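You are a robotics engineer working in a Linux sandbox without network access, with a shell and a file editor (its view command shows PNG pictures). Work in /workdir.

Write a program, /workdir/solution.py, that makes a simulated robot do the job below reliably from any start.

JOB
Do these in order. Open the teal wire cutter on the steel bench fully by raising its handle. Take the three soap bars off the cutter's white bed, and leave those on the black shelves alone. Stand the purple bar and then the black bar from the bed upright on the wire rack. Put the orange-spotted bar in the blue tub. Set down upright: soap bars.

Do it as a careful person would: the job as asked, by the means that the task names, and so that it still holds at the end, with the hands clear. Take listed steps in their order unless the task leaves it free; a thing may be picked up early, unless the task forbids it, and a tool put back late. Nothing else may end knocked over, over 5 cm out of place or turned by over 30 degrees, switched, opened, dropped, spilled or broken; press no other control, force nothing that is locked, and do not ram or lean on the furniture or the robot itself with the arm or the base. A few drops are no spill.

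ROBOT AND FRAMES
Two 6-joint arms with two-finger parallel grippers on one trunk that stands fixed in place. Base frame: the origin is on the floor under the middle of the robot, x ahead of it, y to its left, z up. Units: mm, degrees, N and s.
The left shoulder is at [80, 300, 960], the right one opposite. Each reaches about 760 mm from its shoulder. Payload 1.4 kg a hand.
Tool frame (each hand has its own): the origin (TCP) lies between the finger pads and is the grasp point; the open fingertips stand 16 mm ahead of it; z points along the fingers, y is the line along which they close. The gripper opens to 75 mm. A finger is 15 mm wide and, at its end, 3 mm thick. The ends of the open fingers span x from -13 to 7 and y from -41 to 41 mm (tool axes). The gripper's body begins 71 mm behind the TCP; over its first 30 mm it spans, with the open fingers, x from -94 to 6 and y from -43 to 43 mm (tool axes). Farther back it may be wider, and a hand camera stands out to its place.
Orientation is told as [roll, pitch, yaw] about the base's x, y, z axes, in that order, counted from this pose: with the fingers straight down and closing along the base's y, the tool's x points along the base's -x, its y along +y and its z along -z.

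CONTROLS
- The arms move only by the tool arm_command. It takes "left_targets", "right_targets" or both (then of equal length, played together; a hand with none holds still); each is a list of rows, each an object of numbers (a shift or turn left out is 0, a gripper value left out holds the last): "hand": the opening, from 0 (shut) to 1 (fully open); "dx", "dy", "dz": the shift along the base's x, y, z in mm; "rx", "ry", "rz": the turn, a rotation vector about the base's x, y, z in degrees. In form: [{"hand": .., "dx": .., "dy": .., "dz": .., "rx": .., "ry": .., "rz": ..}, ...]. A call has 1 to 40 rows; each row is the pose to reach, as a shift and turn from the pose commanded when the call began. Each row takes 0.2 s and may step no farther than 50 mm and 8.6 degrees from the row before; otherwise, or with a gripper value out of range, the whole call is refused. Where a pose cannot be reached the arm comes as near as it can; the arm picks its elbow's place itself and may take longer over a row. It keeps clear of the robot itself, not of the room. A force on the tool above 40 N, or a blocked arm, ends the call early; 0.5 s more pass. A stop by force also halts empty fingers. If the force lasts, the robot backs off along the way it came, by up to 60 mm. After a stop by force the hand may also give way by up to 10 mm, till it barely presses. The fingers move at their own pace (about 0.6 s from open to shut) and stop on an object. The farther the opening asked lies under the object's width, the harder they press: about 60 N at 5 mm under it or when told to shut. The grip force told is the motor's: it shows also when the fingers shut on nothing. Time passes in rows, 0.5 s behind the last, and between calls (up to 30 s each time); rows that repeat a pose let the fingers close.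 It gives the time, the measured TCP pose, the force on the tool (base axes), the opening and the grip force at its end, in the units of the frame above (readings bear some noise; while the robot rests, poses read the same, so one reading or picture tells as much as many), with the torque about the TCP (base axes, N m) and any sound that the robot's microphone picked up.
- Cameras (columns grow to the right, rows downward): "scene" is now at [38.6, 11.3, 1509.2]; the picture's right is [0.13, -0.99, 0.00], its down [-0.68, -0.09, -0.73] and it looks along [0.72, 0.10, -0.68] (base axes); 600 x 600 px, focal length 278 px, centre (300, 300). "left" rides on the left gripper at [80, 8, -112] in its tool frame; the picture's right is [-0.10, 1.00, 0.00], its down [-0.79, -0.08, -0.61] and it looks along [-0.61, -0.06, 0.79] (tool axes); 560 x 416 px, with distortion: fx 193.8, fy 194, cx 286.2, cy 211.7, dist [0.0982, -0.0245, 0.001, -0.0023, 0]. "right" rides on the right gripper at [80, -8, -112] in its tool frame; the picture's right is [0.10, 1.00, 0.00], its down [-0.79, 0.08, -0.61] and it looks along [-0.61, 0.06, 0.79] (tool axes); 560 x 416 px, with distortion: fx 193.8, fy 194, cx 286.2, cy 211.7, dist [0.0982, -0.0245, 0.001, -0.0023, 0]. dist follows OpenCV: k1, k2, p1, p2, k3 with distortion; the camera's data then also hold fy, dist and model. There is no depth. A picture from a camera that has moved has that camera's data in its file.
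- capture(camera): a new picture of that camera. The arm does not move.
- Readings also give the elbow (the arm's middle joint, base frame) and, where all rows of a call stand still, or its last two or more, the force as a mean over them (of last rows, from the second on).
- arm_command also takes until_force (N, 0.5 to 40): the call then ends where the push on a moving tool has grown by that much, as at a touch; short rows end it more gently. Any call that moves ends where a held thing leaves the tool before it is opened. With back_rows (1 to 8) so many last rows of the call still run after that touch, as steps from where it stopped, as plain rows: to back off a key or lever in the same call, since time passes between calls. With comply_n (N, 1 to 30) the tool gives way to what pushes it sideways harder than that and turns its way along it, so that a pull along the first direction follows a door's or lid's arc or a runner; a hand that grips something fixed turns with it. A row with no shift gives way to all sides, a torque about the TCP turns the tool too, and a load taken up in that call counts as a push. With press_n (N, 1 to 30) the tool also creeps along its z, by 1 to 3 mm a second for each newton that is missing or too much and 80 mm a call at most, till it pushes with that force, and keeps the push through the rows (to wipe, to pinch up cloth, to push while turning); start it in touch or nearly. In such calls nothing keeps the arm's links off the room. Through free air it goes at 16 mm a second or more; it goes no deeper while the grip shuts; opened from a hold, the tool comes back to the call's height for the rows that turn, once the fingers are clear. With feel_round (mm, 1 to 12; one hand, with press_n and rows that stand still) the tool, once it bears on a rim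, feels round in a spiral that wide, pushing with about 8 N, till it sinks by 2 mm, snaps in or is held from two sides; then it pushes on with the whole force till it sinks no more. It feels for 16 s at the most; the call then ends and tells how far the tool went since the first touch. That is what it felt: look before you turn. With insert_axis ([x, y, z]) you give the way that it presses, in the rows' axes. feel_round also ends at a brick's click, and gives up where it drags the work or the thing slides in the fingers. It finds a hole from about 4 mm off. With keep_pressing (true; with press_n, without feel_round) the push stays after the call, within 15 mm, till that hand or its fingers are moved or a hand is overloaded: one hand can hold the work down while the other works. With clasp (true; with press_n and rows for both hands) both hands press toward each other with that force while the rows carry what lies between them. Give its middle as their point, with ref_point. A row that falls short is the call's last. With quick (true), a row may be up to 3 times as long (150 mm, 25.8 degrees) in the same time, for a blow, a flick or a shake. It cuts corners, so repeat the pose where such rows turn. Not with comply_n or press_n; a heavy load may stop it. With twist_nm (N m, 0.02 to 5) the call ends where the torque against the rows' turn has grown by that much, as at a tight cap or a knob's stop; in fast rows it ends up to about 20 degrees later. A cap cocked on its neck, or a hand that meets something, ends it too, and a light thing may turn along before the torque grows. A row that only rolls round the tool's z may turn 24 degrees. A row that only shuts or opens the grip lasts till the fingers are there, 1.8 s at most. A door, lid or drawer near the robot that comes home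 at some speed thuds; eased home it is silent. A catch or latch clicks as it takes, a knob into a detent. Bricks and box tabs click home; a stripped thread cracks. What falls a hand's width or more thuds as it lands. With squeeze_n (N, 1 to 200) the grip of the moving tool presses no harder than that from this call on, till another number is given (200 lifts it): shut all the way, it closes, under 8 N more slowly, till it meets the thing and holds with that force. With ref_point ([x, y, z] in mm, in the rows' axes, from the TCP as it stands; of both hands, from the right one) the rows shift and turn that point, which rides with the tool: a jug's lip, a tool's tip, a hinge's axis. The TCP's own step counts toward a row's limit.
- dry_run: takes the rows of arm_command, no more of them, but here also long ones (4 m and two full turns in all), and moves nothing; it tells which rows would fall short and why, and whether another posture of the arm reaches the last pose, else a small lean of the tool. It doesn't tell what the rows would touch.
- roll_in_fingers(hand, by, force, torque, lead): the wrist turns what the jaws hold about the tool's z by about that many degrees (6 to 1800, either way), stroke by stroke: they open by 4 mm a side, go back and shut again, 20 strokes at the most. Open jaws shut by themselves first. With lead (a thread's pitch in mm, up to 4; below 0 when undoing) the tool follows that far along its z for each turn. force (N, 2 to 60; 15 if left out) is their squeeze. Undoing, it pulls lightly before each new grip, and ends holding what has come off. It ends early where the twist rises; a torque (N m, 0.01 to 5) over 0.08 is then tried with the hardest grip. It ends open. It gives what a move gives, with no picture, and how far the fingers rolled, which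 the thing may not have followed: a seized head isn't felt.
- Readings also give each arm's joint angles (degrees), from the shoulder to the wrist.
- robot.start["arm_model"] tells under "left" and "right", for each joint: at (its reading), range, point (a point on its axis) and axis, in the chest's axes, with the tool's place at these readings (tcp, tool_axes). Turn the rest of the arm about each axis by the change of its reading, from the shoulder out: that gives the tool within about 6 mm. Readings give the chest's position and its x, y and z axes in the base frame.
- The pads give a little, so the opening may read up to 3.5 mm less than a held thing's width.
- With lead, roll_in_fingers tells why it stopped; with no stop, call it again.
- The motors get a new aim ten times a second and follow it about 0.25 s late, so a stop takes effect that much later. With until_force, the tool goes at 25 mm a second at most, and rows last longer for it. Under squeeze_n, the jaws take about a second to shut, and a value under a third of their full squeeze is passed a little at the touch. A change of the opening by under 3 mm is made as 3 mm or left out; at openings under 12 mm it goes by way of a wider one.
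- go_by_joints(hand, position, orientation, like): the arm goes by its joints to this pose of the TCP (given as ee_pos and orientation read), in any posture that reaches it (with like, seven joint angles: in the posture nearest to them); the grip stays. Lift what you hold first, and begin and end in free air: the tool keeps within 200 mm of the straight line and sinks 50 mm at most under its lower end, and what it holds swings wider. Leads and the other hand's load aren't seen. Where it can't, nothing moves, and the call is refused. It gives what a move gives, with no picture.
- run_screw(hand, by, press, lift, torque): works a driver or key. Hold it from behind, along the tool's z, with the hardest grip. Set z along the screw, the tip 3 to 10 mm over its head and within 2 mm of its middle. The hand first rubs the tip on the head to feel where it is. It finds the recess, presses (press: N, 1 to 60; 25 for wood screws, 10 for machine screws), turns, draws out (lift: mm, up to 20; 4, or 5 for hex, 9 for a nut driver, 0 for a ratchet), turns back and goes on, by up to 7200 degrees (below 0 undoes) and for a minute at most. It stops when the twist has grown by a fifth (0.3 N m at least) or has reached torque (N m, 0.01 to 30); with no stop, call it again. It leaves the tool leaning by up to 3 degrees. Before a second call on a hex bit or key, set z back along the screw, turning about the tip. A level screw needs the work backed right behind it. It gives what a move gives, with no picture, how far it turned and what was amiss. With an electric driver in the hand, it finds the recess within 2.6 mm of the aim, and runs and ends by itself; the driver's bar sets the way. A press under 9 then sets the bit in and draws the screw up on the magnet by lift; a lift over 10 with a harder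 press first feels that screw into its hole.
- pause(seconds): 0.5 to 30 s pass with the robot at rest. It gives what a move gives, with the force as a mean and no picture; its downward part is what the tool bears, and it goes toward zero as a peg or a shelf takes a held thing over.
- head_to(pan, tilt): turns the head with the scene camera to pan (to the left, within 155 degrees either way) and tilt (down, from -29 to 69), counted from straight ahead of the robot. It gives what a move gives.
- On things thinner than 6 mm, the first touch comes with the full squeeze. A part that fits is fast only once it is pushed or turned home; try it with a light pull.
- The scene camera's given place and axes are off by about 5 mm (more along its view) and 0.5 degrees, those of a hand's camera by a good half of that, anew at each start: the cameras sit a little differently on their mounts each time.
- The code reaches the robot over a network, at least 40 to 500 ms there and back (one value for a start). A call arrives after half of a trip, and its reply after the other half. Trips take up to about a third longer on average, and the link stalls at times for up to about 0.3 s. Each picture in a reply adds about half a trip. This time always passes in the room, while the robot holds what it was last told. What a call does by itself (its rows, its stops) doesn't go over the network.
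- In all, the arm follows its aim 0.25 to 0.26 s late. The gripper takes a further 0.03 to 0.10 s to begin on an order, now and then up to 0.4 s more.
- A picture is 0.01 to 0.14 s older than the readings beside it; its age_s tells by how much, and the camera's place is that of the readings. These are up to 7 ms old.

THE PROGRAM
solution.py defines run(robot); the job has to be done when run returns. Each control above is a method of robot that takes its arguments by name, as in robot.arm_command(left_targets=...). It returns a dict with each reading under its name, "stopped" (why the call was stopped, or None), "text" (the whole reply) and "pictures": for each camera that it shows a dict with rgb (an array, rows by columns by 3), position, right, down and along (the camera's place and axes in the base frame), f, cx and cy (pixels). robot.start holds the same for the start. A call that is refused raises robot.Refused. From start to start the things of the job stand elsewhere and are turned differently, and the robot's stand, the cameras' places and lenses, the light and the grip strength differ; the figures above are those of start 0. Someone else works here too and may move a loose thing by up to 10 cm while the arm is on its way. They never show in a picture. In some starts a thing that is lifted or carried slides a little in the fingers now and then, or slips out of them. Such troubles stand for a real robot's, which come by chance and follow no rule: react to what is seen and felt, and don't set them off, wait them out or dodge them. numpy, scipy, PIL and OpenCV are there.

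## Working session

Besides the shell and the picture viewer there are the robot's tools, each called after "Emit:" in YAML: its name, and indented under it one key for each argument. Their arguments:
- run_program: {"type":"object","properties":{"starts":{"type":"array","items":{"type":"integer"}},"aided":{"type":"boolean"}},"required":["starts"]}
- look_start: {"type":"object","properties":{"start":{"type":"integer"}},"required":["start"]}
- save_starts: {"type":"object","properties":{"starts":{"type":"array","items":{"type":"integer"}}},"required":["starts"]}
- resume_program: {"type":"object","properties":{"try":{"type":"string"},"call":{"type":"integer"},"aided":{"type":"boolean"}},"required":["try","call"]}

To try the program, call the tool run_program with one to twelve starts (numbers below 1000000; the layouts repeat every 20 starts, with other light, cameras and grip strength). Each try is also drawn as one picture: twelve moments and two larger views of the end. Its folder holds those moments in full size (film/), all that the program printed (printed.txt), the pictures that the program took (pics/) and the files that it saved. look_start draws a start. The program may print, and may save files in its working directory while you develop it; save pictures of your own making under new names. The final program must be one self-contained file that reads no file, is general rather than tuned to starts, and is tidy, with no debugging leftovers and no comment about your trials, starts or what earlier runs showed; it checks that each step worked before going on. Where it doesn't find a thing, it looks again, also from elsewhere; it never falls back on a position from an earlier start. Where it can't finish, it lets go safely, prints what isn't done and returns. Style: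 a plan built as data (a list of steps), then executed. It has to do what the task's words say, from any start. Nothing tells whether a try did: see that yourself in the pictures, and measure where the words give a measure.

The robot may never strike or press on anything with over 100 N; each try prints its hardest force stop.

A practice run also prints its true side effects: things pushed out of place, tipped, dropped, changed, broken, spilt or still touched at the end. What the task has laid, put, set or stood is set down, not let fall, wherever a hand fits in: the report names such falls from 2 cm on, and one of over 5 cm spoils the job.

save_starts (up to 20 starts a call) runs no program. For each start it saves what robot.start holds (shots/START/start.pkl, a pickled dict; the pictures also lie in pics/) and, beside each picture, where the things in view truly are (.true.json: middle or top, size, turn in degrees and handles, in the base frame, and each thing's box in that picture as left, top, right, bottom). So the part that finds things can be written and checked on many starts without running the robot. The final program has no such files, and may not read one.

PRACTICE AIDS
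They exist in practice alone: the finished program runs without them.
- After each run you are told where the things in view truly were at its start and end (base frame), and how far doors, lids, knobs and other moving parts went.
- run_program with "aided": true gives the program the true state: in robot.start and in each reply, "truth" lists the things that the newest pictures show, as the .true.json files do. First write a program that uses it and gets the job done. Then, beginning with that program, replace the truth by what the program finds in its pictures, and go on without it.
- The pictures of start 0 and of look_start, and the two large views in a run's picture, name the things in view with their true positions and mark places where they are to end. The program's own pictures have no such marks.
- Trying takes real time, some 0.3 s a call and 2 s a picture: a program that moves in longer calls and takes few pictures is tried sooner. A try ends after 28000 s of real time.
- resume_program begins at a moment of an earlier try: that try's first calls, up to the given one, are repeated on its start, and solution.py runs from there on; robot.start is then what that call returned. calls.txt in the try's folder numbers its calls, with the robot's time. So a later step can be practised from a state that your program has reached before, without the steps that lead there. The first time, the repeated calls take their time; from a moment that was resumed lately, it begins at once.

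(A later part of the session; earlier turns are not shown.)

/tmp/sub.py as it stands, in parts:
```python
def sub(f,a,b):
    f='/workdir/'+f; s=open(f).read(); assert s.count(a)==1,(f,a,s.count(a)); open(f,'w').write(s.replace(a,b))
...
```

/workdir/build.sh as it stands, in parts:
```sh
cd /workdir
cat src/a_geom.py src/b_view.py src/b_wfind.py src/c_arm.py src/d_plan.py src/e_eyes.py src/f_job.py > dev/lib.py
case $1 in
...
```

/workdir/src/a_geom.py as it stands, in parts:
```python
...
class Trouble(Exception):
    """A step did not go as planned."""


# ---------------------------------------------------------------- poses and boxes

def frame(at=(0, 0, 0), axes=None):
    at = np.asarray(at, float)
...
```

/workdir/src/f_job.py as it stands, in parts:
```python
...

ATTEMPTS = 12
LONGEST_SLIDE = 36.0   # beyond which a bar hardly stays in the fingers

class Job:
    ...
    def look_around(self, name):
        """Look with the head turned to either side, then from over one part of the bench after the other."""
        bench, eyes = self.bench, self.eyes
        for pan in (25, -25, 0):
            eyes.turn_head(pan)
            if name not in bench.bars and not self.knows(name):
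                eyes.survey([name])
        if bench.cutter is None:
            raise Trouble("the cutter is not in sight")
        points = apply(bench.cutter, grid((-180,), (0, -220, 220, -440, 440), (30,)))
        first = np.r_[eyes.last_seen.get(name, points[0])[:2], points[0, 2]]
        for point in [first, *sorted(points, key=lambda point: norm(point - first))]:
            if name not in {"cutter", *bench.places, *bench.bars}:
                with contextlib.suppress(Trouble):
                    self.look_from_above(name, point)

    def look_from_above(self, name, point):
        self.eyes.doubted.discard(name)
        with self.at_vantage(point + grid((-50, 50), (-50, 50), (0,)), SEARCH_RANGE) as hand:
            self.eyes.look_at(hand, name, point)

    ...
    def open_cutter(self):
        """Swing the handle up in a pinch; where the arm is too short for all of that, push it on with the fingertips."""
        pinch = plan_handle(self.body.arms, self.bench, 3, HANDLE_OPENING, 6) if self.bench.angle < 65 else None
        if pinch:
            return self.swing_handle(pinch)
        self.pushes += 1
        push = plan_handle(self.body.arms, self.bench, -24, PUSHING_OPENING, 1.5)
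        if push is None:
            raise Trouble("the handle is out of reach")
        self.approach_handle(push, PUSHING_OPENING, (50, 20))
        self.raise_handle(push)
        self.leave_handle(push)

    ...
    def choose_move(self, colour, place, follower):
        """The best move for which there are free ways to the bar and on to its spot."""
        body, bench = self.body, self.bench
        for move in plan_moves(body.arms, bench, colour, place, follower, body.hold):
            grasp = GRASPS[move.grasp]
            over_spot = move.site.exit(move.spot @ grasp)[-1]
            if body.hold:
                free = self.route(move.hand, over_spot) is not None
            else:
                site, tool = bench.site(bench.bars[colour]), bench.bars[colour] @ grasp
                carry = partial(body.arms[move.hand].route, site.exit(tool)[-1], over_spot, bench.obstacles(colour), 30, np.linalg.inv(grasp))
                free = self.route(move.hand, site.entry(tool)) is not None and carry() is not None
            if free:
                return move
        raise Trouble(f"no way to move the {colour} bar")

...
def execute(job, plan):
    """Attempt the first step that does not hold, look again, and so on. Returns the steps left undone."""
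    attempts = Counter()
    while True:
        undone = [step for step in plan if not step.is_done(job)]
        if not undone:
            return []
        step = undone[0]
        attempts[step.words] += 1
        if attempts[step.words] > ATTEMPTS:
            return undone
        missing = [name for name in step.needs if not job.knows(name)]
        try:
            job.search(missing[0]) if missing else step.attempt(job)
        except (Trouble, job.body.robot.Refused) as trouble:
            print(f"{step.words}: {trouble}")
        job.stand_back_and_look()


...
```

```bash
cd /workdir && cat src/b_view.py; cat dev/spy.py dev/drop2.py
```

```text
# ---------------------------------------------------------------- pictures

FINGER_HULL = np.array([(2, 0, 19), (2, 3, 19), (-8, 0, 17), (-8, 3, 17), (-22, 0, 6), (-57, 0, -40), (-57, 0, -68),
                        (-57, 27, -68), (3, 0, -68), (3, 27, -68), (0, 27, -42)], float)
PALM_HULLS = [grid((-60, 6), (-43, 43), (-92, -62)), grid((-60, -14), (-30, 30), (-150, -90))]
BALL = apply(turn(grid((0, 60, 120), (0,), (0,))), about("z", np.arange(0, 360, 30))[:, :3, 0]).reshape(-1, 3)
EDGES = np.array([(i, j) for i in range(8) for j in range(i) if bin(i ^ j).count("1") == 1])


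def blur(image, sigma):
    return cv2.GaussianBlur(np.asarray(image, np.float32), (0, 0), sigma)


def ramp(values, low, high):
    return np.clip((values - low) / (high - low), 0, 1)


def disc(radius):
    return cv2.getStructuringElement(cv2.MORPH_ELLIPSE, (2 * max(round(radius), 1) + 1,) * 2)


def sample(image, pixels):
    """The image at these positions, and 0 beyond its border."""
    flat = pixels.reshape(-1, 2).astype(np.float32)
    padded = np.concatenate([flat, np.zeros((-len(flat) % 2000 + 2000, 2), np.float32)]).reshape(-1, 2000, 2)
    values = cv2.remap(np.asarray(image, np.float32), padded, None, cv2.INTER_LINEAR)
    return values.reshape((-1,) + image.shape[2:])[:len(flat)].reshape(pixels.shape[:-1] + image.shape[2:])


class View:
    """A picture without distortion, the pose of its camera, and which of its pixels are free of the robot."""

    def __init__(self, picture):
        self.f, self.centre = picture["f"], np.array([picture["cx"], picture["cy"]], float)
        u, _, v = np.linalg.svd(np.array([picture["right"], picture["down"], picture["along"]], float).T)
        self.pose = self.told = frame(picture["position"], u @ v)
        self.rgb = np.asarray(picture["rgb"], np.float32)
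        self.free = np.ones(self.rgb.shape[:2], np.float32)
        self.close = "dist" in picture
        if self.close:
            lens, pinhole = (np.array([[self.f, 0, self.centre[0]], [0, fy, self.centre[1]], [0, 0, 1]])
                             for fy in (picture["fy"], self.f))
            maps = cv2.initUndistortRectifyMap(lens, np.array(picture["dist"], float), None, pinhole,
                                               self.free.shape[::-1], cv2.CV_32FC1)
            self.rgb = cv2.remap(self.rgb, *maps, cv2.INTER_LINEAR, borderMode=cv2.BORDER_REPLICATE)
            self.free = cv2.remap(self.free, *maps, cv2.INTER_NEAREST)
        logs = np.log(blur(self.rgb, 0.7) + 12)
        tints = logs[..., (0, 2)] - logs[..., 1:2]
        self.red, self.blue = np.moveaxis(tints - np.median(tints[self.free > 0], 0), -1, 0)
        self.light = logs.mean(-1)
        self.news = np.ones_like(self.free)   # how much each pixel may show something that was moved

    def project(self, points, pose=None):
        local = apply(np.linalg.inv(self.pose if pose is None else pose), points)
        return self.f * local[..., :2] / np.maximum(local[..., 2:], 1) + self.centre

    def rays(self, pixels):
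        local = np.concatenate([(pixels - self.centre) / self.f, np.ones(pixels.shape[:-1] + (1,))], -1)
        return (local / norm(local)[..., None]) @ self.pose[:3, :3].T

    def on_plane(self, pixels, height):
        rays = self.rays(pixels)
        return origin(self.pose) + rays * (height - self.pose[2, 3]) / np.minimum(rays[..., 2:], -1e-3)

    def mask(self, hulls, grow=1, pose=None):
        """The pixels that these convex solids cover."""
        covered = np.zeros(self.free.shape, np.uint8)
        for hull in hulls:
            pixels = np.clip(self.project(hull, pose), -5000, 5000)
            cv2.fillConvexPoly(covered, cv2.convexHull(np.round(pixels).astype(np.int32)), 1)
        return cv2.dilate(covered, disc(grow)) > 0

    def hide_gripper(self, tool, opening):
        finger = FINGER_HULL + (0, opening / 2, 0)
        self.free[self.mask([finger, finger * (1, -1, 1)] + PALM_HULLS, 6, np.linalg.inv(tool) @ self.told)] = 0

    def hide_balls(self, centres, radii):
        depths = apply(np.linalg.inv(self.pose), centres)[:, 2]
        self.free[self.mask([c + r * BALL for c, r, d in zip(centres, radii, depths) if d > 2 * r], 3)] = 0

    def hide_box(self, pose, half):
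        self.free[self.mask([apply(pose, CORNERS * half)], 2)] = 0

    def depths(self, boxes):
        """How far each pixel's ray goes before it meets a box."""
        depths = np.full(self.free.shape, 9999, np.float32)
        for b in boxes:
            rows, columns = np.nonzero(self.mask([apply(b.pose, CORNERS * b.half)], 1))
            reached = cast([b], origin(self.pose), self.rays(np.stack([columns, rows], -1)))[1]
            depths[rows, columns] = np.minimum(depths[rows, columns], reached)
        return depths

    def change_from(self, earlier):
        """How much each pixel differs from an earlier view from the same place."""
        steps = np.dstack([self.light - earlier.light, 2 * (self.red - earlier.red), 2 * (self.blue - earlier.blue)])
        return np.maximum(ramp(blur(norm(steps - np.median(steps, (0, 1))), 1), 0.06, 0.13), 1 - earlier.free)

    def neutral(self):
        return ramp(np.hypot(self.red, self.blue), 0.16, 0.08)

    def smooth(self):
        return cv2.medianBlur(self.light, 5)

    def soap(self, colour, scale):
        """How much each pixel looks like part of the bar of this colour, at so many pixels to the mm."""
        if colour == "purple":
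            marks = ramp(self.red + self.blue, 0.03, 0.1) * ramp(self.red, -0.01, 0.03)
        elif colour == "orange":
            marks = ramp(-self.blue, 0.05, 0.13) * ramp(self.red, -0.03, 0.01)
        else:
            around = cv2.morphologyEx(self.smooth(), cv2.MORPH_CLOSE, np.ones((2 * round(45 * scale) + 1,) * 2))
            veins = blur(np.abs(self.light - blur(self.light, 4.5 * scale)), 4.5 * scale)
            marks = ramp(around - self.smooth(), 0.1, 0.35) * ramp(veins, 0.012, 0.03) * self.neutral()
            marks = cv2.morphologyEx(marks * self.news, cv2.MORPH_OPEN, disc(2.5 * scale))
        return cv2.morphologyEx(np.minimum(marks, self.news), cv2.MORPH_CLOSE, disc(9 * scale))

    def teal(self):
        return ramp(-self.red, 0.12, 0.36) * ramp(-self.red * 0.45 - self.blue, -0.02, 0.08) * ramp(self.blue - self.red * 0.6, 0, 0.08)

    def tub_blue(self):
        return ramp(self.blue - self.red, 0.16, 0.28) * ramp(self.blue + self.red * 0.4, -0.02, 0.04) * ramp(-self.red, 0.02, 0.1)


def climb(score, centre, spread, rounds=8, count=1200, seeds=None):
    """The parameters that score best, by drawing ever closer round the best so far. Also gives their score.

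    score(parameters, fineness) rates many at once; fineness grows from 0 to 1.
    """
    random = np.random.default_rng(0)
    spread = np.asarray(spread, float)
    drawn = centre + spread * random.normal(size=(3 * count, len(spread))) if seeds is None else seeds
    for fineness in np.r_[np.linspace(0, 1, rounds - 2), 1, 1]:
        scores = score(drawn, fineness)
        order = np.argsort(-scores)[:count // 30]
        best, top = drawn[order], scores[order[0]]
        scatter = np.cov(best.T) * 0.6 + np.diag((spread * (0.012 + 0.1 * (1 - fineness))) ** 2)
        steps = random.multivariate_normal(0 * spread, scatter, count) * random.uniform(0.2, 1.4, (count, 1))
        drawn = np.concatenate([best, best[random.integers(len(best), size=count)] + steps])
    return best[0], top


LOOKS = {"teal": "teal", "handle": "teal", "arch": "teal", "tub": "blue", "floor": "blue", "white": "white", "foot": "black",
         "purple": "purple", "black": "black", "orange": "orange"}


class Outline:
    """The edges at which boxes should stand out in a picture, and how well the picture shows an edge beside each."""

    def __init__(self, view, boxes, reach, kinds):
        solid = [b for b in boxes if b.kind in LOOKS]
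        eye, found = origin(view.pose), []
        for n, b in enumerate(solid):
            for start, end in apply(b.pose, CORNERS * b.half)[EDGES] if b.kind in kinds else ():
                count = math.ceil(norm(end - start) / 6)
                way = (end - start) / count
                found += [[n, *(start + (k + 0.5) * way), *way] for k in range(count)]
        parts, points, ways = np.split(np.array(found), (1, 4), axis=1)
        pixels = view.project(points)
        along = view.project(points + ways) - pixels
        lengths = norm(along) + 1e-9
        along /= lengths[:, None]
        across = along[:, ::-1] * (1, -1)
        sides = np.array([cast(solid, eye, view.rays(pixels + step * across))[0] for step in (-1.2, 1.2)])
        looks = np.array([LOOKS[b.kind] for b in solid] + ["other"])[sides]
        keep = (looks[0] != looks[1]) & (sides == parts.T).any(0) & (sample(view.free, pixels) > 0.9)
        keep &= (cast(solid, eye, view.rays(pixels))[1] > norm(points - eye) - 2) & ((points - eye) @ view.pose[:3, 2] > 30)
        self.points, self.pixels, self.across, self.reach = points[keep], pixels[keep], across[keep], reach
        self.parts, self.weights = [solid[int(n)] for n in parts[keep, 0]], np.minimum(lengths[keep], 8)
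        self.profiles = self.profile(view, along[keep], looks[:, keep]) if keep.any() else None
        self.blurred = {}

    def profile(self, view, along, looks):
        """For each point, in half pixels across its edge: how sharp a step lies there, and with the right colours."""
        lines = (self.pixels[:, None, None] + span(self.reach + 3, 0.5)[:, None, None] * self.across[:, None, None]
                 + np.array([-3, -1, 1, 3])[:, None] * along[:, None, None])
        tones = sample(np.dstack([view.light / 0.3, view.red / 0.16, view.blue / 0.16]), lines).mean(2)
        step = norm(tones[:, 8:-4] - tones[:, 4:-8]).astype(np.float32)
        sharp = np.tanh(1.5 * step) * (step / (cv2.dilate(step, np.ones((1, 9))) + 1e-3)) ** 4
        hues = sample(np.dstack([view.teal(), view.tub_blue()]), lines).mean(2)
        wanted = np.stack([(looks[0] == hue) * 1.0 - (looks[1] == hue) for hue in ("teal", "blue")], -1)
        agreement = np.clip(2 * ((hues[:, :-12] - hues[:, 12:]) * wanted[:, None]).sum(-1), -1 / 3, 1)
        fits = sharp * np.where(wanted.any(1)[:, None], 0.25 + 0.75 * agreement, 0.7)
        free = cv2.erode(sample(view.free, lines).min(2), np.ones((1, 13)))[:, 6:-6]
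        return np.where(free > 0.9, fits, 0.15).astype(np.float32)

    def score(self, pixels, slack):
        """How well the points fit at these places, from 0 to 1, allowing them some pixels of slack."""
        if slack not in self.blurred:
            wide = cv2.dilate(self.profiles, np.ones((1, 2 * round(slack) + 1)))
            self.blurred[slack] = cv2.GaussianBlur(wide, (8 * math.ceil(slack) + 1, 1), 1.2 * slack)
        off = np.einsum("...ij,ij->...i", pixels - self.pixels, self.across)
        fits = sample(self.blurred[slack], np.stack([2 * (off + self.reach), 0 * off + np.arange(len(self.pixels))], -1))
        return fits @ self.weights / self.weights.sum()


Fit = namedtuple("Fit", "values quality length")
Sighting = namedtuple("Sighting", "pose worth")
UNSEEN = Sighting(None, 0.0)


def align(view, scene, kinds, start, doubt, reach, expected=None, stiffness=0.002):
    """Adjust values until the outline of a scene lies on the edges of the picture. None if too little is in view.

    scene(values) gives the camera's pose and the boxes, also for many rows of values at once. The search
    goes a few times doubt round start, and up to reach pixels; straying from expected costs a little.
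    """
    values, expected = np.array(start, float), np.array(start if expected is None else expected, float)
    for share in (1, 0.5, 0.2):
        view.pose, boxes = scene(values)
        edges = Outline(view, boxes, max(round(share * reach), 5), kinds)
        if len(edges.points) < 8:
            return None
        owners = np.array([[b is part for b in boxes].index(True) for part in edges.parts])
        local = np.array([apply(np.linalg.inv(b.pose), p) for b, p in zip(edges.parts, edges.points)])

        def score(drawn, fineness):
            camera, moved = scene(drawn)
            points = np.empty((len(drawn), len(local), 3))
            for n in np.unique(owners):
                points[:, owners == n] = apply(moved[n].pose, local[owners == n])
            slack = max(share * reach / 9, 1.2) ** (1 - fineness) * 0.8 ** fineness
            return edges.score(view.project(points, camera), slack) - stiffness * (((drawn - expected) / doubt) ** 2).sum(1)

        values, quality = climb(score, values, share * np.asarray(doubt), 9, 90 * len(values) + 300)
    view.pose = scene(values)[0]
    return Fit(values, quality, edges.weights.sum())


# ---------------------------------------------------------------- finding the cutter

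CUTTER_KINDS = ("teal", "handle", "white", "foot")


def nudged(pose, change):
    """A pose shifted and turned in its own axes by the six numbers of each change."""
    return pose @ frame(change[..., :3]) @ turn(change[..., 3:6])


def standing(parameters):
    """Poses on the bench from x, y and yaw."""
    x, y, yaw = np.moveaxis(parameters[..., :3], -1, 0)
    return frame(np.stack([x, y, 0 * x + BENCH_TOP], -1)) @ about("z", yaw)


def rough_cutter(view, known):
    """The cutter's x, y, yaw and opening angle that put the most of its teal beams on teal."""
    teal = view.teal() * view.free
    if teal.sum() < 200:
        return None
    middle = view.on_plane(np.array(cv2.minMaxLoc(blur(teal, 70))[3], float), BENCH_TOP + 130)
    fixed = [((-136, -160, 14), (-136, 160, 14)), ((0, -170, 50), (0, 170, 50))]
    fixed += [((-250, side, 16), (-150, side, 16)) for side in (-175, 175)]
    lid = [((-180, -175, 0), (-180, 175, 0)), (HANDLE - (0, 170, 0), HANDLE + (0, 170, 0))]
    lid += [((x0, side, z0), (x1, side, z1)) for (x0, z0), (x1, z1) in zip(ARCH, ARCH[1:]) for side in (-167, 167)]
    beams = [np.linspace(a, b, 2 + int(math.dist(a, b) / 22))[1:] for a, b in fixed + lid]
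    swings = np.concatenate([np.full(len(beam), n >= len(fixed)) for n, beam in enumerate(beams)])
    points = np.concatenate(beams) + np.outer(swings, HINGE_HEIGHT * UP)

    def score(drawn, fineness):
        sigma = 3.5 - 2.3 * fineness
        covered = np.minimum(sample(blur(teal, sigma), view.project(place_cutter(points, swings, drawn))) * sigma, 1)
        return covered[:, swings].mean(1) + covered[:, ~swings].mean(1) - (np.abs(drawn[:, 3] - 44) > 48)

    seeds = grid(middle[0] + 40 + span(156, 12), middle[1] + span(84, 12), span(32, 8), np.arange(6, 90, 8))
    if known is not None:
        seeds = np.vstack([seeds, grid(known[0, 3] + span(6, 3), known[1, 3] + span(6, 3), [heading(known)], range(0, 90, 2))])
    return climb(score, None, (20, 20, 8, 10), 7, 1800, seeds)[0]


def place_cutter(points, swings, parameters):
    """Points of the shut cutter, some of which swing with the lid, for each x, y, yaw and opening angle."""
    cutter = standing(parameters)
    lid = hinge(cutter, parameters[..., 3]) @ frame(-HINGE_HEIGHT * UP)
    return np.where(swings[:, None], apply(lid, points), apply(cutter, points))


CAMERA_DOUBT = (4, 4, 7, 0.45, 0.45, 0.45)
JOINT_DOUBT = np.array([0.8, 1.3, 1.7, 2.2, 2.5, 2.5])


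def find_cutter(view, known):
    """A sighting of the cutter, and its opening angle. Corrects the pose of the scene camera on the way."""
    def scene(values):
        return nudged(view.told, values[..., 4:]), cutter_boxes(standing(values), values[..., 3])

    guess = rough_cutter(view, known)
    fit = None if guess is None else align(view, scene, CUTTER_KINDS, np.r_[guess, np.zeros(6)], (12, 10, 3, 4, *CAMERA_DOUBT), 10, stiffness=0.004)
    return (Sighting(standing(fit.values), fit.quality), fit.values[3]) if fit else (UNSEEN, None)


def find_hand(view, arm, tool, boxes, kinds):
    """The offsets of an arm's joints from their readings, going by known things in its hand's picture."""
    mount = np.linalg.inv(tool) @ view.told
    return align(view, lambda offsets: (arm.bent(tool, offsets) @ mount, boxes), kinds,
                 arm.offsets, JOINT_DOUBT, 45, 0.8 * arm.offsets, 0.003)


# ======== development only
import pickle, time
NAMES = {"purple": "lavender soap bar", "black": "charcoal soap bar", "orange": "orange-spotted soap bar", "rack": "wire drying rack", "tub": "scrap tub"}
class Spy:
    T = {}; log = []; out = []
def _note(r):
    for t in r.get('truth', ()):
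        if 'centre' not in t and 'top' in t: t = dict(t, centre=[*t['top'][:2], 901.0])
        if 'centre' in t and 'crumb' not in t['name'] and 'peg' not in t['name']: Spy.T[t['name']] = t
QUIET = False
def _picture(s, cam):
    import sys
    old = dict(Spy.T); r = s.robot.capture(camera=cam); _note(r); f = sys._getframe(2); tag = f.f_code.co_name
    while tag in ('bar_ahead', 'tub_ahead', '_spy_ahead', 'close_matcher'): f = f.f_back; tag = f.f_code.co_name
    hold = s.body.hold
    for k, v in Spy.T.items():
        if k in old and 'handle' not in k and 'loaf' not in k and 'trigger' not in k and not (hold and k == NAMES[hold.colour]) and norm(np.array(v['centre']) - old[k]['centre']) > 9 and not (tag == 'set_down' and 'bar' in k):
            print('  MOVED', k, old[k]['centre'], v['centre'], v.get('yaw'), v.get('tilt'), tag, len(Spy.log))
    Spy.log.append(dict(cam=cam, tag=tag, pic=r['pictures'][cam], T=dict(Spy.T), seen=[t['name'] for t in r.get('truth', ())],
        reading={k: v for k, v in s.body.reading.items() if k not in ('pictures', 'truth', 'text')}, carry=hold and hold.colour, hold=hold and tuple(hold),
        offsets={h: s.body.arms[h].offsets for h in HANDS}, aim=dict(s.body.aim), bars=dict(s.bench.bars), places=dict(s.bench.places), cutter=s.bench.cutter, angle=s.bench.angle,
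        mounting=s.mounting, last_seen=dict(s.last_seen)))
    return View(r['pictures'][cam])
Eyes.picture = _picture
def _err(bench, name, pose):
    t = Spy.T.get(NAMES[name]); h = Spy.T.get('soap cutter handle')
    if t is None or h is None: return None
    if pose is None: return f'{name} NONE'
    p = frame((*h['pivot'][:2], BENCH_TOP)) @ np.linalg.inv(bench.cutter) @ pose; d = origin(p) - t['centre']
    per = {'tub': 90}.get(name, 180); a = (heading(p) - t['yaw'] - 90 * (name in COLOURS) + per / 2) % per - per / 2
    if name in COLOURS and (t['tilt'] > 12 or not is_upright(p)): return f"{name} {d.round()} tilt {t['tilt']} believed z {p[:3, 2].round(1)}"
    if norm(d[:2]) > 7 or abs(a) > 10: return f'{name} {d[:2].round()} {a:.0f}'
_survey = Eyes.survey
def _spy_survey(s, *a):
    _survey(s, *a); b = s.bench; h = Spy.T.get('soap cutter handle')
    if h is None or b.cutter is None: return
    E = [_err(b, n, {**b.places, **b.bars}.get(n)) for n in NAMES if not (s.body.hold and s.body.hold.colour == n)]
    if abs(b.angle - h['now']) > 2.5 or 51 < h['now'] < 85: E.append(f"angle {b.angle:.1f} true {h['now']}")
    if any(E): print('  survey', len(Spy.log) - 1, '|'.join(e for e in E if e))
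Eyes.survey = _spy_survey
_ahead = Eyes.bar_ahead
def _spy_ahead(s, hand, colour):
    p = _ahead(s, hand, colour); e = _err(s.bench, colour, p)
    if e: print('  ahead', len(Spy.log) - 1, e)
    return p
Eyes.bar_ahead = _spy_ahead
_look = Eyes.look_at
def _spy_look(s, hand, name, point):
    _look(s, hand, name, point); print('  look', len(Spy.log) - 1, name, _err(s.bench, name, {**s.bench.places, **s.bench.bars}.get(name)))
Eyes.look_at = _spy_look
_slid = Eyes.has_slid
def _spy_slid(s, view):
    h = s.body.hold; t = Spy.T.get(NAMES[h.colour]); c = s.hold_print.change(view); hd = Spy.T.get('soap cutter handle')
    dz = t['centre'][2] - (s.body.pose(h.hand) @ h.pose)[2, 3] if t else 0
    if c > 0.45 or dz < -15 or (t and t['tilt'] > 8): print(f"  hold {len(Spy.log) - 1} {h.colour} change {c:.2f} n {len(s.hold_print.pixels)} dz {dz:.0f} tilt {t and t['tilt']}")
    return _slid(s, view)
Eyes.has_slid = _spy_slid
_touch = Job.touch_down
def _spy_touch(s, hand, depth):
    z = s.body.aim[hand][2, 3]; L = [s.body.lag(hand)[2]]; r = s.reach; s.reach = lambda *a, **k: (r(*a, **k), L.append(s.body.lag(hand)[2]))
    try: _touch(s, hand, depth)
    finally: del s.reach
    s.eyes.picture(hand); t = Spy.T.get(NAMES[s.body.hold.colour])
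    if t: Spy.out = f"  down {z - s.body.aim[hand][2, 3]:.0f} lag {','.join('%.0f' % l for l in L)} foot {t['foot_top_z'][0] - 890:.0f} tilt {t['tilt']}"
Job.touch_down = _spy_touch
_set = Job.set_down
def _spy_set(s, colour, move):
    _set(s, colour, move); t = Spy.T.get(NAMES[colour]); h = Spy.T.get('soap cutter handle')
    if t: print(Spy.out, 'off', (np.array(t['centre'][:2]) - h['pivot'][:2] - apply(np.linalg.inv(s.bench.cutter), origin(move.spot))[:2]).round(), 'price %.0f' % move.price, 'tilt', t['tilt'])
Job.set_down = _spy_set
_run = run
def run(robot):
    try: _run(robot)
    finally: pickle.dump(Spy.log, open('log.pkl', 'wb'))


_set2 = Job.set_down
_state = {}
def _dropping(job, colour, move):
    body, hand = job.body, move.hand
    if not _state:
        rnd = np.random.default_rng(int(abs(body.robot.start['left_ee_pos'][0] * 1000 + body.robot.start['right_ee_pos'][1] * 77)))
        _state.update(colour=rnd.choice(COLOURS), mode=rnd.choice(['spot', 'spot', 'drawn']), side=rnd.choice([-1, 1]), done=False)
    if colour != _state['colour'] or _state['done']:
        return _set2(job, colour, move)
    _state['done'] = True
    if _state['mode'] == 'spot':
        tool = move.spot @ np.linalg.inv(body.hold.pose)
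        job.travel(hand, move.site.exit(tool)[-1])
        up = 12 if move.site.name != 'tub' else 50
        job.reach(hand, shifted(move.spot @ about('x', 27 * _state['side']) @ np.linalg.inv(body.hold.pose), up * UP))
    else:
        job.reach(hand, body.aim[hand] @ body.hold.pose @ about('x', 22 * _state['side']) @ np.linalg.inv(body.hold.pose))
    body.grip(hand, 75); body.line(hand, shifted(body.aim[hand], 45 * UP), pace=30); body.grip(hand, 0)
    print('  DROPPED', _state)
    job.check(hand, None)
Job.set_down = _dropping
```

```bash
cd /workdir && cat src/b_wfind.py; cat dev/sub.py dev/data.py
```

```text
# ---------------------------------------------------------------- finding the loose things

FACE = grid((-0.75, -0.25, 0.25, 0.75), (-0.75, -0.25, 0.25, 0.75))
FACES = np.array([np.insert(FACE, axis, 1, axis=1) for axis in range(3)])
WORK_DEPTH = 100.0   # how far behind the hinge things are looked for


def face_points(poses, half, eye):
    """Points on the three faces of a box that are turned to an eye, given in the box's own axes."""
    return apply(poses, (FACES * half * np.sign(eye)[:, None, None]).reshape(len(poses), -1, 3))


def face_areas(half, eye):
    """The area that each of those points stands for, as seen from the eye."""
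    return np.repeat(np.maximum(np.abs(eye) - half, 0) / norm(eye)[:, None] * 4 * np.prod(half) / half / len(FACE), len(FACE), 1)


def covering(view, colour, depths, half, poses):
    """For a box in each pose: how much of the colour it covers, less other pixels, in square mm seen face on."""
    eye = apply(np.linalg.inv(poses), origin(view.pose))
    points, areas = face_points(poses, half, eye), face_areas(half, eye)
    pixels = view.project(points)
    in_view = (sample(depths, pixels) > norm(points - origin(view.pose)) - 3) * sample(view.free, pixels)
    return (areas * in_view * (sample(colour, pixels) - 0.35)).sum(1)


def blobs(view, colour, size, height, count):
    """Where on a level the most of a colour lies, for some patches about this many pixels wide."""
    smooth = blur(colour * view.free, size / 2)
    rows, columns = np.nonzero(smooth == cv2.dilate(smooth, np.ones((2 * round(size) + 1,) * 2)))
    best = np.argsort(-smooth[rows, columns])[:count]
    return view.on_plane(np.stack([columns[best], rows[best]], -1).astype(float), height)[:, :2]


def scale_at(view, point):
    return view.f / norm(point - origin(view.pose))


def level(view, height):
    """For each pixel, the point at this height that it shows."""
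    return view.on_plane(np.dstack(np.indices(view.free.shape)[::-1]), height)


def on_bench(view, bench, height):
    """The pixels that show the front part of the bench at this height."""
    x, y, _ = np.moveaxis(apply(np.linalg.inv(bench.cutter), level(view, height)), -1, 0)
    return (x > BENCH_FRONT) & (x < WORK_DEPTH + 50) & (np.abs(y) < 750)


def find_tub(view, bench, scale):
    """The tub, by its colour and then its outline. Where it was seen before wins over a place that is hardly better."""
    blue, height = view.tub_blue(), BENCH_TOP + TUB_RIM / 2
    half, lift = np.array([TUB_HALF - 4, TUB_HALF - 4, TUB_RIM / 2]), frame(UP * TUB_RIM / 2)
    depths = view.depths([b for b in cutter_boxes(bench.cutter, bench.angle) if b.kind in LOOKS])
    x, y = blobs(view, blue * on_bench(view, bench, height), 100 * scale, height, 1)[0]
    seeds = grid(x + span(64, 8), y + span(64, 8), range(0, 90, 10))
    rough, area = climb(lambda drawn, _: covering(view, blue, depths, half, standing(drawn) @ lift), None, (8, 8, 8), 5, 600, seeds)
    best = trace_tub(view, bench, standing(rough), scale) if area > 2000 else UNSEEN
    kept = trace_tub(view, bench, bench.places["tub"], scale) if "tub" in bench.places else UNSEEN
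    return kept if kept.worth > 0.85 * best.worth else best


def trace_tub(view, bench, tub, scale):
    """The sighting of the tub whose outline fits best, close to a pose."""
    others = [b for b in bench.things() if b.kind not in ("tub", "floor")]
    fit = align(view, lambda values: (view.pose, tub_boxes(standing(values)) + others), ("tub",),
                (*tub[:2, 3], heading(tub)), (8, 8, 6), 24 * scale)
    return Sighting(standing(fit.values), fit.quality) if fit and fit.length > 300 * scale else UNSEEN


def find_crumbs(view, tub):
    """The points of the tub, in its own frame, at which something lies on its floor."""
    boxes = tub_boxes(tub)
    floor = (view.depths(boxes[-1:]) < view.depths(boxes[:-1])) & (view.free > 0)
    floor = cv2.erode(floor.astype(np.uint8), np.ones((3, 3))) > 0
    warmth = view.red - view.blue
    marks = floor & (warmth > np.median(warmth[floor] if floor.any() else warmth) + 0.14)
    _, _, sizes, middles = cv2.connectedComponentsWithStats(marks.astype(np.uint8))
    return apply(np.linalg.inv(tub), view.on_plane(middles[1:][sizes[1:, cv2.CC_STAT_AREA] > 3], BENCH_TOP + TUB_FLOOR + 2))


def find_rack(view, bench, scale):
    """The rack, by its pattern of thin lines. Where it was seen before wins over a place that is hardly better."""
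    height = BENCH_TOP + RACK_TOP
    others = [apply(b.pose, CORNERS * b.half) for b in bench.things() if b.kind != "rack"]
    clear = on_bench(view, bench, height) & ~view.mask(others, 2) & (view.free > 0)
    ridges = ramp(np.abs(view.light - view.smooth()), 0.015, 0.08) * cv2.erode(view.neutral(), np.ones((3, 3))) * clear
    lengthwise, across = np.linspace(-1, 1, 25), np.linspace(-1, 1, 13)
    wires = np.linspace(-1, 1, RACK_WIRES)
    between = np.linspace(-1, 1, RACK_WIRES + 1) * RACK_WIRES / (RACK_WIRES - 1)
    patterns = [np.insert(np.vstack([grid(lengthwise, lines), grid((-end, end), across)]) * RACK_HALF, 2, RACK_TOP - 1.5, axis=1)
                for lines, end in ((wires, 1), (between, 1.08), ((-1.3, 1.3), 1.14))]

    def score(drawn, fineness):
        marks = blur(np.dstack([ridges, clear]), 8 * scale * (1 - fineness) + 0.3)
        on, off, outside = (sample(marks, view.project(apply(standing(drawn), p))).mean(1) for p in patterns)
        return on[:, 0] + 0.1 * (1 - on[:, 1]) - 0.5 * fineness * off[:, 0] - 0.7 * outside[:, 0]

    seeds = np.vstack([grid(x + span(90, 15), y + span(90, 15), range(0, 180, 12))
                       for x, y in blobs(view, ridges, 70 * scale, height, 4)])
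    values, worth = climb(score, None, (15, 15, 8), 9, 1200, seeds)
    if "rack" in bench.places:
        rack = bench.places["rack"]
        kept = climb(lambda drawn, _: score(drawn, 1), np.r_[rack[:2, 3], heading(rack)], (3, 3, 1), 4, 300)
        values, worth = kept if kept[1] > 0.8 * worth else (values, worth)
    return Sighting(standing(values), worth)


class BarMatcher:
    """Rates poses of one bar in a picture, from 0 to 1: by the steps at its edges and the colour of its faces."""

    MIDDLES = CORNERS[EDGES].mean(1)
    POINTS = np.linspace(*np.swapaxes(np.minimum(CORNERS[EDGES] * BAR_HALF, BAR_HALF - 2 * UP), 0, 1), 13, axis=1)[:, 1::2]

    def __init__(self, view, colour, others, near):
        self.view, self.scale = view, scale_at(view, near)
        self.soap = view.soap(colour, self.scale)
        self.depths = np.where(view.free > 0, view.depths([b for b in others if b.kind in LOOKS]), 0)
        self.tones = np.dstack([view.light / 0.25, view.red / 0.05, view.blue / 0.05])
        self.other_bars, self.blurred = [b for b in others if b.kind in COLOURS], {}

    def __call__(self, poses, fineness):
        in_view, coloured = self.faces(poses)
        apart = ramp(gap(self.other_bars, origin(poses)), 2, 12)
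        return self.edges(poses, fineness) * apart * np.sqrt(ramp(in_view, 0.15, 0.55) * ramp(coloured, 0.05, 0.6))

    def shown(self, points):
        pixels = self.view.project(points)
        return pixels, sample(self.depths, pixels.round()) > norm(points - origin(self.view.pose)) - 3

    def faces(self, poses):
        """The share of the bar that is in view, and the share of that which has its colour."""
        eye = apply(np.linalg.inv(poses), origin(self.view.pose))
        pixels, shown = self.shown(face_points(poses, BAR_HALF, eye))
        areas = face_areas(BAR_HALF, eye) + 1e-6
        seen = (areas * shown).sum(1)
        return seen / areas.sum(1) * (norm(eye) > 70), (areas * shown * sample(self.soap, pixels)).sum(1) / (seen + 100)

    def edges(self, poses, fineness):
        """How well the bar's edges lie on steps in the picture that have its colour on their inner side only."""
        reach = max(7 * self.scale, 1.1) ** (1 - fineness) * max(0.7 * self.scale, 1.1) ** fineness
        if reach not in self.blurred:
            self.blurred[reach] = blur(self.tones, 0.5 * reach)
        eye = apply(np.linalg.inv(poses), origin(self.view.pose))
        facing = (self.MIDDLES * eye[:, None] - BAR_HALF) / norm(eye)[:, None, None]
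        less, more = np.moveaxis(np.sort(facing - 9 * (self.MIDDLES == 0), -1)[..., 1:], -1, 0)
        pixels, shown = self.shown(apply(poses, self.POINTS.reshape(-1, 3)).reshape(-1, *self.POINTS.shape))
        along = pixels[:, :, -1] - pixels[:, :, 0]
        out = along[..., ::-1] * (1, -1) / (norm(along)[..., None] + 1e-6)
        out = (out * np.sign((out * (pixels[:, :, 0] - pixels.mean((1, 2))[:, None])).sum(-1, keepdims=True)))[:, :, None]
        steps = sample(self.blurred[reach], pixels + reach * out) - sample(self.blurred[reach], pixels - reach * out)
        steps = norm(steps[:, :, :-2] + steps[:, :, 1:-1] + steps[:, :, 2:])[:, :, (0, 0, 1, 2, 3, 3)] / 3
        inside, outside = (sample(self.soap, pixels + side * max(4 * self.scale, reach + 0.5) * out) for side in (-1, 1))
        credit = steps / (steps + 1) * (0.6 + 0.4 * inside) * (1 - 0.4 * outside * (less <= 0)[..., None])
        lengths = (norm(along) * np.where(less > 0, 0.8 * ramp(less, 0.03, 0.2), more > 0))[..., None] * shown / 6
        return (lengths * credit).sum((1, 2)) / (lengths.sum((1, 2)) + 40 * self.scale)

    def trace(self, bar, doubt):
        """The best sighting close to a pose, given the doubt in its x, y, z and yaw."""
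        def score(drawn, fineness):
            return self(moved(bar, drawn), fineness) - 0.006 * ((drawn / doubt) ** 2).sum(1)

        values, worth = climb(score, np.zeros(4), doubt, 8, 600)
        return Sighting(moved(bar, values), worth)

    def straightness(self, bar):
        """How straight, from 0 to 1, the edge of the bar's broad face looks at the end that is taken for its top."""
        side = np.sign(apply(np.linalg.inv(bar), origin(self.view.pose))[1])
        along, out = span(BAR_HALF[0] - 4, 2), span(9, 0.5)
        points = grid(along, (side * BAR_HALF[1],), BAR_HALF[2] + out).reshape(len(along), len(out), 3)
        strip = sample(blur(self.tones, 0.5 * self.scale), self.view.project(apply(bar, points)))
        steps = strip[:, 3:] - strip[:, :-3]
        lines = grid(span(7, 0.5), span(0.12, 0.02)) @ [0 * along + 1, along]
        columns = np.clip(np.round(2 * lines + (len(out) - 4) / 2).astype(int), 0, len(out) - 4)
        return norm(steps[np.arange(len(along)), columns].mean(1)).max() / (norm(steps).max(1).mean() + 0.1)

    def wavy_end_up(self, bar):
        """The pose, turned end over end if need be, whose top is the bar's wavy end."""
        return min(bar, bar @ about("y", 180), key=self.straightness)

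    def search(self, bench, centre, reach, as_cut=False):
        """For each stance, the best sighting of the bar at rest within reach of a point; the best of them first.

        As cut, it stands upright on the bed, more or less in line with the wires.
        """
        height = BENCH_TOP + 50
        within = (norm((level(self.view, height) - centre)[..., :2]) < reach + 40) & on_bench(self.view, bench, height) & (self.depths > 0)
        seeds = np.vstack([grid(x + span(48, 8), y + span(40, 8), range(0, 180, 20))
                           for x, y in blobs(self.view, self.soap * within, 35 * self.scale, height, 3)])
        found = []
        for stance in ["upright"] if as_cut else STANCES:
            def resting(values):
                return bar_pose(*values.T[:2], bench.support(values)[1], values.T[2], stance)

            def score(drawn, fineness):
                poses = resting(drawn)
                local = np.linalg.inv(bench.cutter) @ poses
                likely = (local[:, 0, 3] > BENCH_FRONT) & (local[:, 0, 3] < WORK_DEPTH)
                if as_cut:
                    likely = (bench.support(drawn)[0] == "bed") * (1 - 0.1 * np.abs(local[:, 1, 0]))
                return self(poses, fineness) * likely - 0.03 * (norm(drawn[:, :2] - centre[:2]) / reach) ** 2

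            values, worth = climb(score, None, (8, 8, 15), 7, 900, seeds)
            found.append(Sighting(resting(values), worth))
        return sorted(found, key=lambda sighting: -sighting.worth)


def moved(pose, values):
    """A pose shifted along the base axes and turned about the upright, by the four numbers of each row."""
    return frame(origin(pose) + values[..., :3]) @ about("z", values[..., 3]) @ frame(axes=pose[:3, :3])


class HoldPrint:
    """How the upper part of a bar looks between the fingers. If the bar slides down, the room shows there instead."""

    def __init__(self, view, bar, others):
        eye = apply(np.linalg.inv(bar), origin(view.pose))
        faces = [[math.copysign(half, eye[n])] if n == np.argmax(np.abs(eye) / BAR_HALF) else span(half - 5, 2)
                 for n, half in enumerate(BAR_HALF)]
        points = apply(bar, grid(*faces))
        pixels = view.project(points[(points[:, 2] > bar[2, 3] + 8) & ~hidden(others, origin(view.pose), points)])
        self.pixels = pixels[sample(view.free, pixels) > 0.9]
        self.tones = self.tones_in(view)

    def tones_in(self, view):
        return sample(np.log(blur(view.rgb, 2) + 25), self.pixels)

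    def change(self, view):
        return norm(self.tones_in(view) - self.tones).sum() / (len(self.pixels) + 1)
def sub(f,a,b):
    f='/workdir/'+f; s=open(f).read(); assert s.count(a)==1,(f,a,s.count(a)); open(f,'w').write(s.replace(a,b))
def between(f,a,b,new):
    f='/workdir/'+f; s=open(f).read(); i=s.index(a); j=s.index(b,i) if b else len(s); open(f,'w').write(s[:i]+new+s[j:])
import sys,glob,pickle,time; sys.path.insert(0,'/workdir/dev')
from lib import *
from PIL import Image
np.set_printoptions(linewidth=200,suppress=True,precision=1)
NAMES = {"purple": "lavender soap bar", "black": "charcoal soap bar", "orange": "orange-spotted soap bar"}
def entries(pat='*'):
    for f in sorted(glob.glob(f'/workdir/runs/{pat}/log.pkl')):
        for n,e in enumerate(pickle.load(open(f,'rb'))):
            e['id']=f.split('/')[-2]+':%d'%n
            if e['carry'] in NAMES.values(): e['carry']=[k for k in NAMES if NAMES[k]==e['carry']][0]
            if e['tag']=='survey' and e['cam']=='scene': e['tag']='parked'
            yield e
def read_pose(e,h):
    rd=e['reading']; return frame(rd[h+'_ee_pos'],Rotation.from_euler('xyz',rd[h+'_orientation'],degrees=True).as_matrix())@FINGERS_DOWN
def true_bench(e):
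    T=e['T']; b=Bench(); b.rack=b.tub=None; h=T['soap cutter handle']; b.cutter=frame((*h['pivot'][:2],890))@about('z',T.get('wire soap cutter',dict(yaw=90))['yaw']-90); b.angle=h['now']
    fl=lambda t: frame((*(t['centre'] if 'centre' in t else t['top'])[:2],890))@about('z',t['yaw'])
    if 'wire drying rack' in T: b.places['rack']=b.rack=fl(T['wire drying rack'])
    if 'scrap tub' in T: b.places['tub']=b.tub=fl(T['scrap tub'])
    for c,n in NAMES.items():
        if n in T and c!=e['carry'] and T[n]['tilt']<12: b.bars[c]=bar_pose(*T[n]['centre'][:2],T[n]['foot_top_z'][0],T[n]['yaw']+90)
    return b
def overlay(v,boxes,k=1.5,crop=None,col=(255,0,0),im=None):
    if im is None: im=cv2.resize(np.clip(v.rgb,0,255).astype(np.uint8),None,fx=k,fy=k,interpolation=cv2.INTER_CUBIC)
    eye=origin(v.pose); boxes=[b for b in boxes if b.kind not in('wires','pegs','arch')]
    for b in boxes:
        c=apply(b.pose,CORNERS*b.half)
        P=np.concatenate([np.linspace(c[i],c[j],max(2,int(norm(c[i]-c[j])/4))) for i,j in EDGES]); D=P-eye; L=norm(D)
        ok=(cast(boxes,eye,D/L[:,None])[1]>L-1)&(D@v.pose[:3,2]>20)
        for u in v.project(P[ok]):
            if np.abs(u).max()<2000: cv2.circle(im,tuple(((u+.5)*k-.5).round().astype(int).tolist()),0,col)
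    return im
def fin(im,txt=''):
    if im.shape[0]!=im.shape[1] and abs(im.shape[1]/im.shape[0]-560/416)<.01: im=np.ascontiguousarray(im[::-1,::-1])
    im=np.ascontiguousarray(im); cv2.putText(im,txt,(3,13),0,0.45,(255,255,0)); return im
def tile(ims,cols,out='/workdir/pics/m.png'):
    h=max(i.shape[0] for i in ims); w=max(i.shape[1] for i in ims)
    W=np.zeros((h*((len(ims)+cols-1)//cols),w*cols,3),np.uint8)
    for k,i in enumerate(ims):
        if i.ndim==2: i=np.dstack([i]*3)
        W[k//cols*h:k//cols*h+i.shape[0],k%cols*w:k%cols*w+i.shape[1]]=i
    Image.fromarray(W).save(out)
def shot(s,cam='scene'): return pickle.load(open(f'/workdir/shots/{s}/start.pkl','rb'))['pictures'][cam]

def get(id):
    run,n=id.split(':'); return list(entries(run))[int(n)]
def crop(im,v,p,k,w=400,h=300):
    c=(v.project(np.array([p],float))[0]*k).astype(int); im=cv2.copyMakeBorder(im,900,900,900,900,0); return im[c[1]+900-h//2:c[1]+900+h//2,c[0]+900-w//2:c[0]+900+w//2]
START=pickle.load(open('/workdir/shots/0/start.pkl','rb'))
def replay(e,E=None):
    """Eyes in the state in which this picture was taken"""
    class R:
        start=START
        def capture(s,camera): return dict(pictures={camera:e['pic']})
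    r=R(); body=Body(r); body.reading=e['reading']; b=Bench(); b.cutter=e['cutter']; b.angle=e['angle']; b.bars=dict(e['bars']); b.places=dict(e['places'])
    for h in HANDS: body.arms[h].offsets=e['offsets'][h]
    body.aim=dict(e['aim']); body.hold=e['hold'] and Hold(*e['hold'])
    eyes=Eyes(r,body,b); eyes.mounting=e['mounting']; eyes.last_seen=dict(e['last_seen']); return eyes
def true_bar(e,c):
    t=e['T'][NAMES[c]]; b=true_bench(e); return e['cutter']@np.linalg.inv(b.cutter)@bar_pose(*t['centre'][:2],t['foot_top_z'][0],t['yaw']+90)
```

```bash
cd /workdir && cp -r src dev/src_v4 && cd dev && cat > /tmp/e1.py <<'EOF'
import sys; sys.path.insert(0,'/workdir/dev')
from sub import *
sub('src/a_geom.py','''    """A step did not go as planned."""
''','''    """A step did not go as planned."""


class DeadEnd(Trouble):
    """A trouble that another attempt is unlikely to get round."""
''')
sub('src/f_job.py','''            raise Trouble("the cutter is not in sight")''','''            raise DeadEnd("the cutter is not in sight")''')
sub('src/f_job.py','''            if name not in {"cutter", *bench.places, *bench.bars}:
                with contextlib.suppress(Trouble):
                    self.look_from_above(name, point)
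''','''            with contextlib.suppress(Trouble):
                if name not in {"cutter", *bench.places, *bench.bars}:
                    self.look_from_above(name, point)
        if name not in {"cutter", *bench.places, *bench.bars}:
            raise DeadEnd(f"{name!r} is nowhere to be seen")
''')
sub('src/f_job.py','''raise Trouble("the handle is out of reach")''','''raise DeadEnd("the handle is out of reach")''')
sub('src/f_job.py','''raise Trouble(f"no way to move the {colour} bar")''','''raise DeadEnd(f"no way to move the {colour} bar")''')
sub('src/f_job.py','''            print(f"{step.words}: {trouble}")
''','''            print(f"{step.words}: {trouble}")
            attempts[step.words] += DEAD_END_ATTEMPTS * isinstance(trouble, DeadEnd)
''')
sub('src/f_job.py','''ATTEMPTS = 12
''','''ATTEMPTS = 14          # that a step gets
DEAD_END_ATTEMPTS = 4  # that a dead end uses up besides
''')
EOF
python3 /tmp/e1.py && cd .. && sh build.sh spy dev/drop2.py && python3 -m py_compile solution.py && ls runs | tail -5
```

```text
019_start64
019_start65
019_start68
020_start62
021_start62
```

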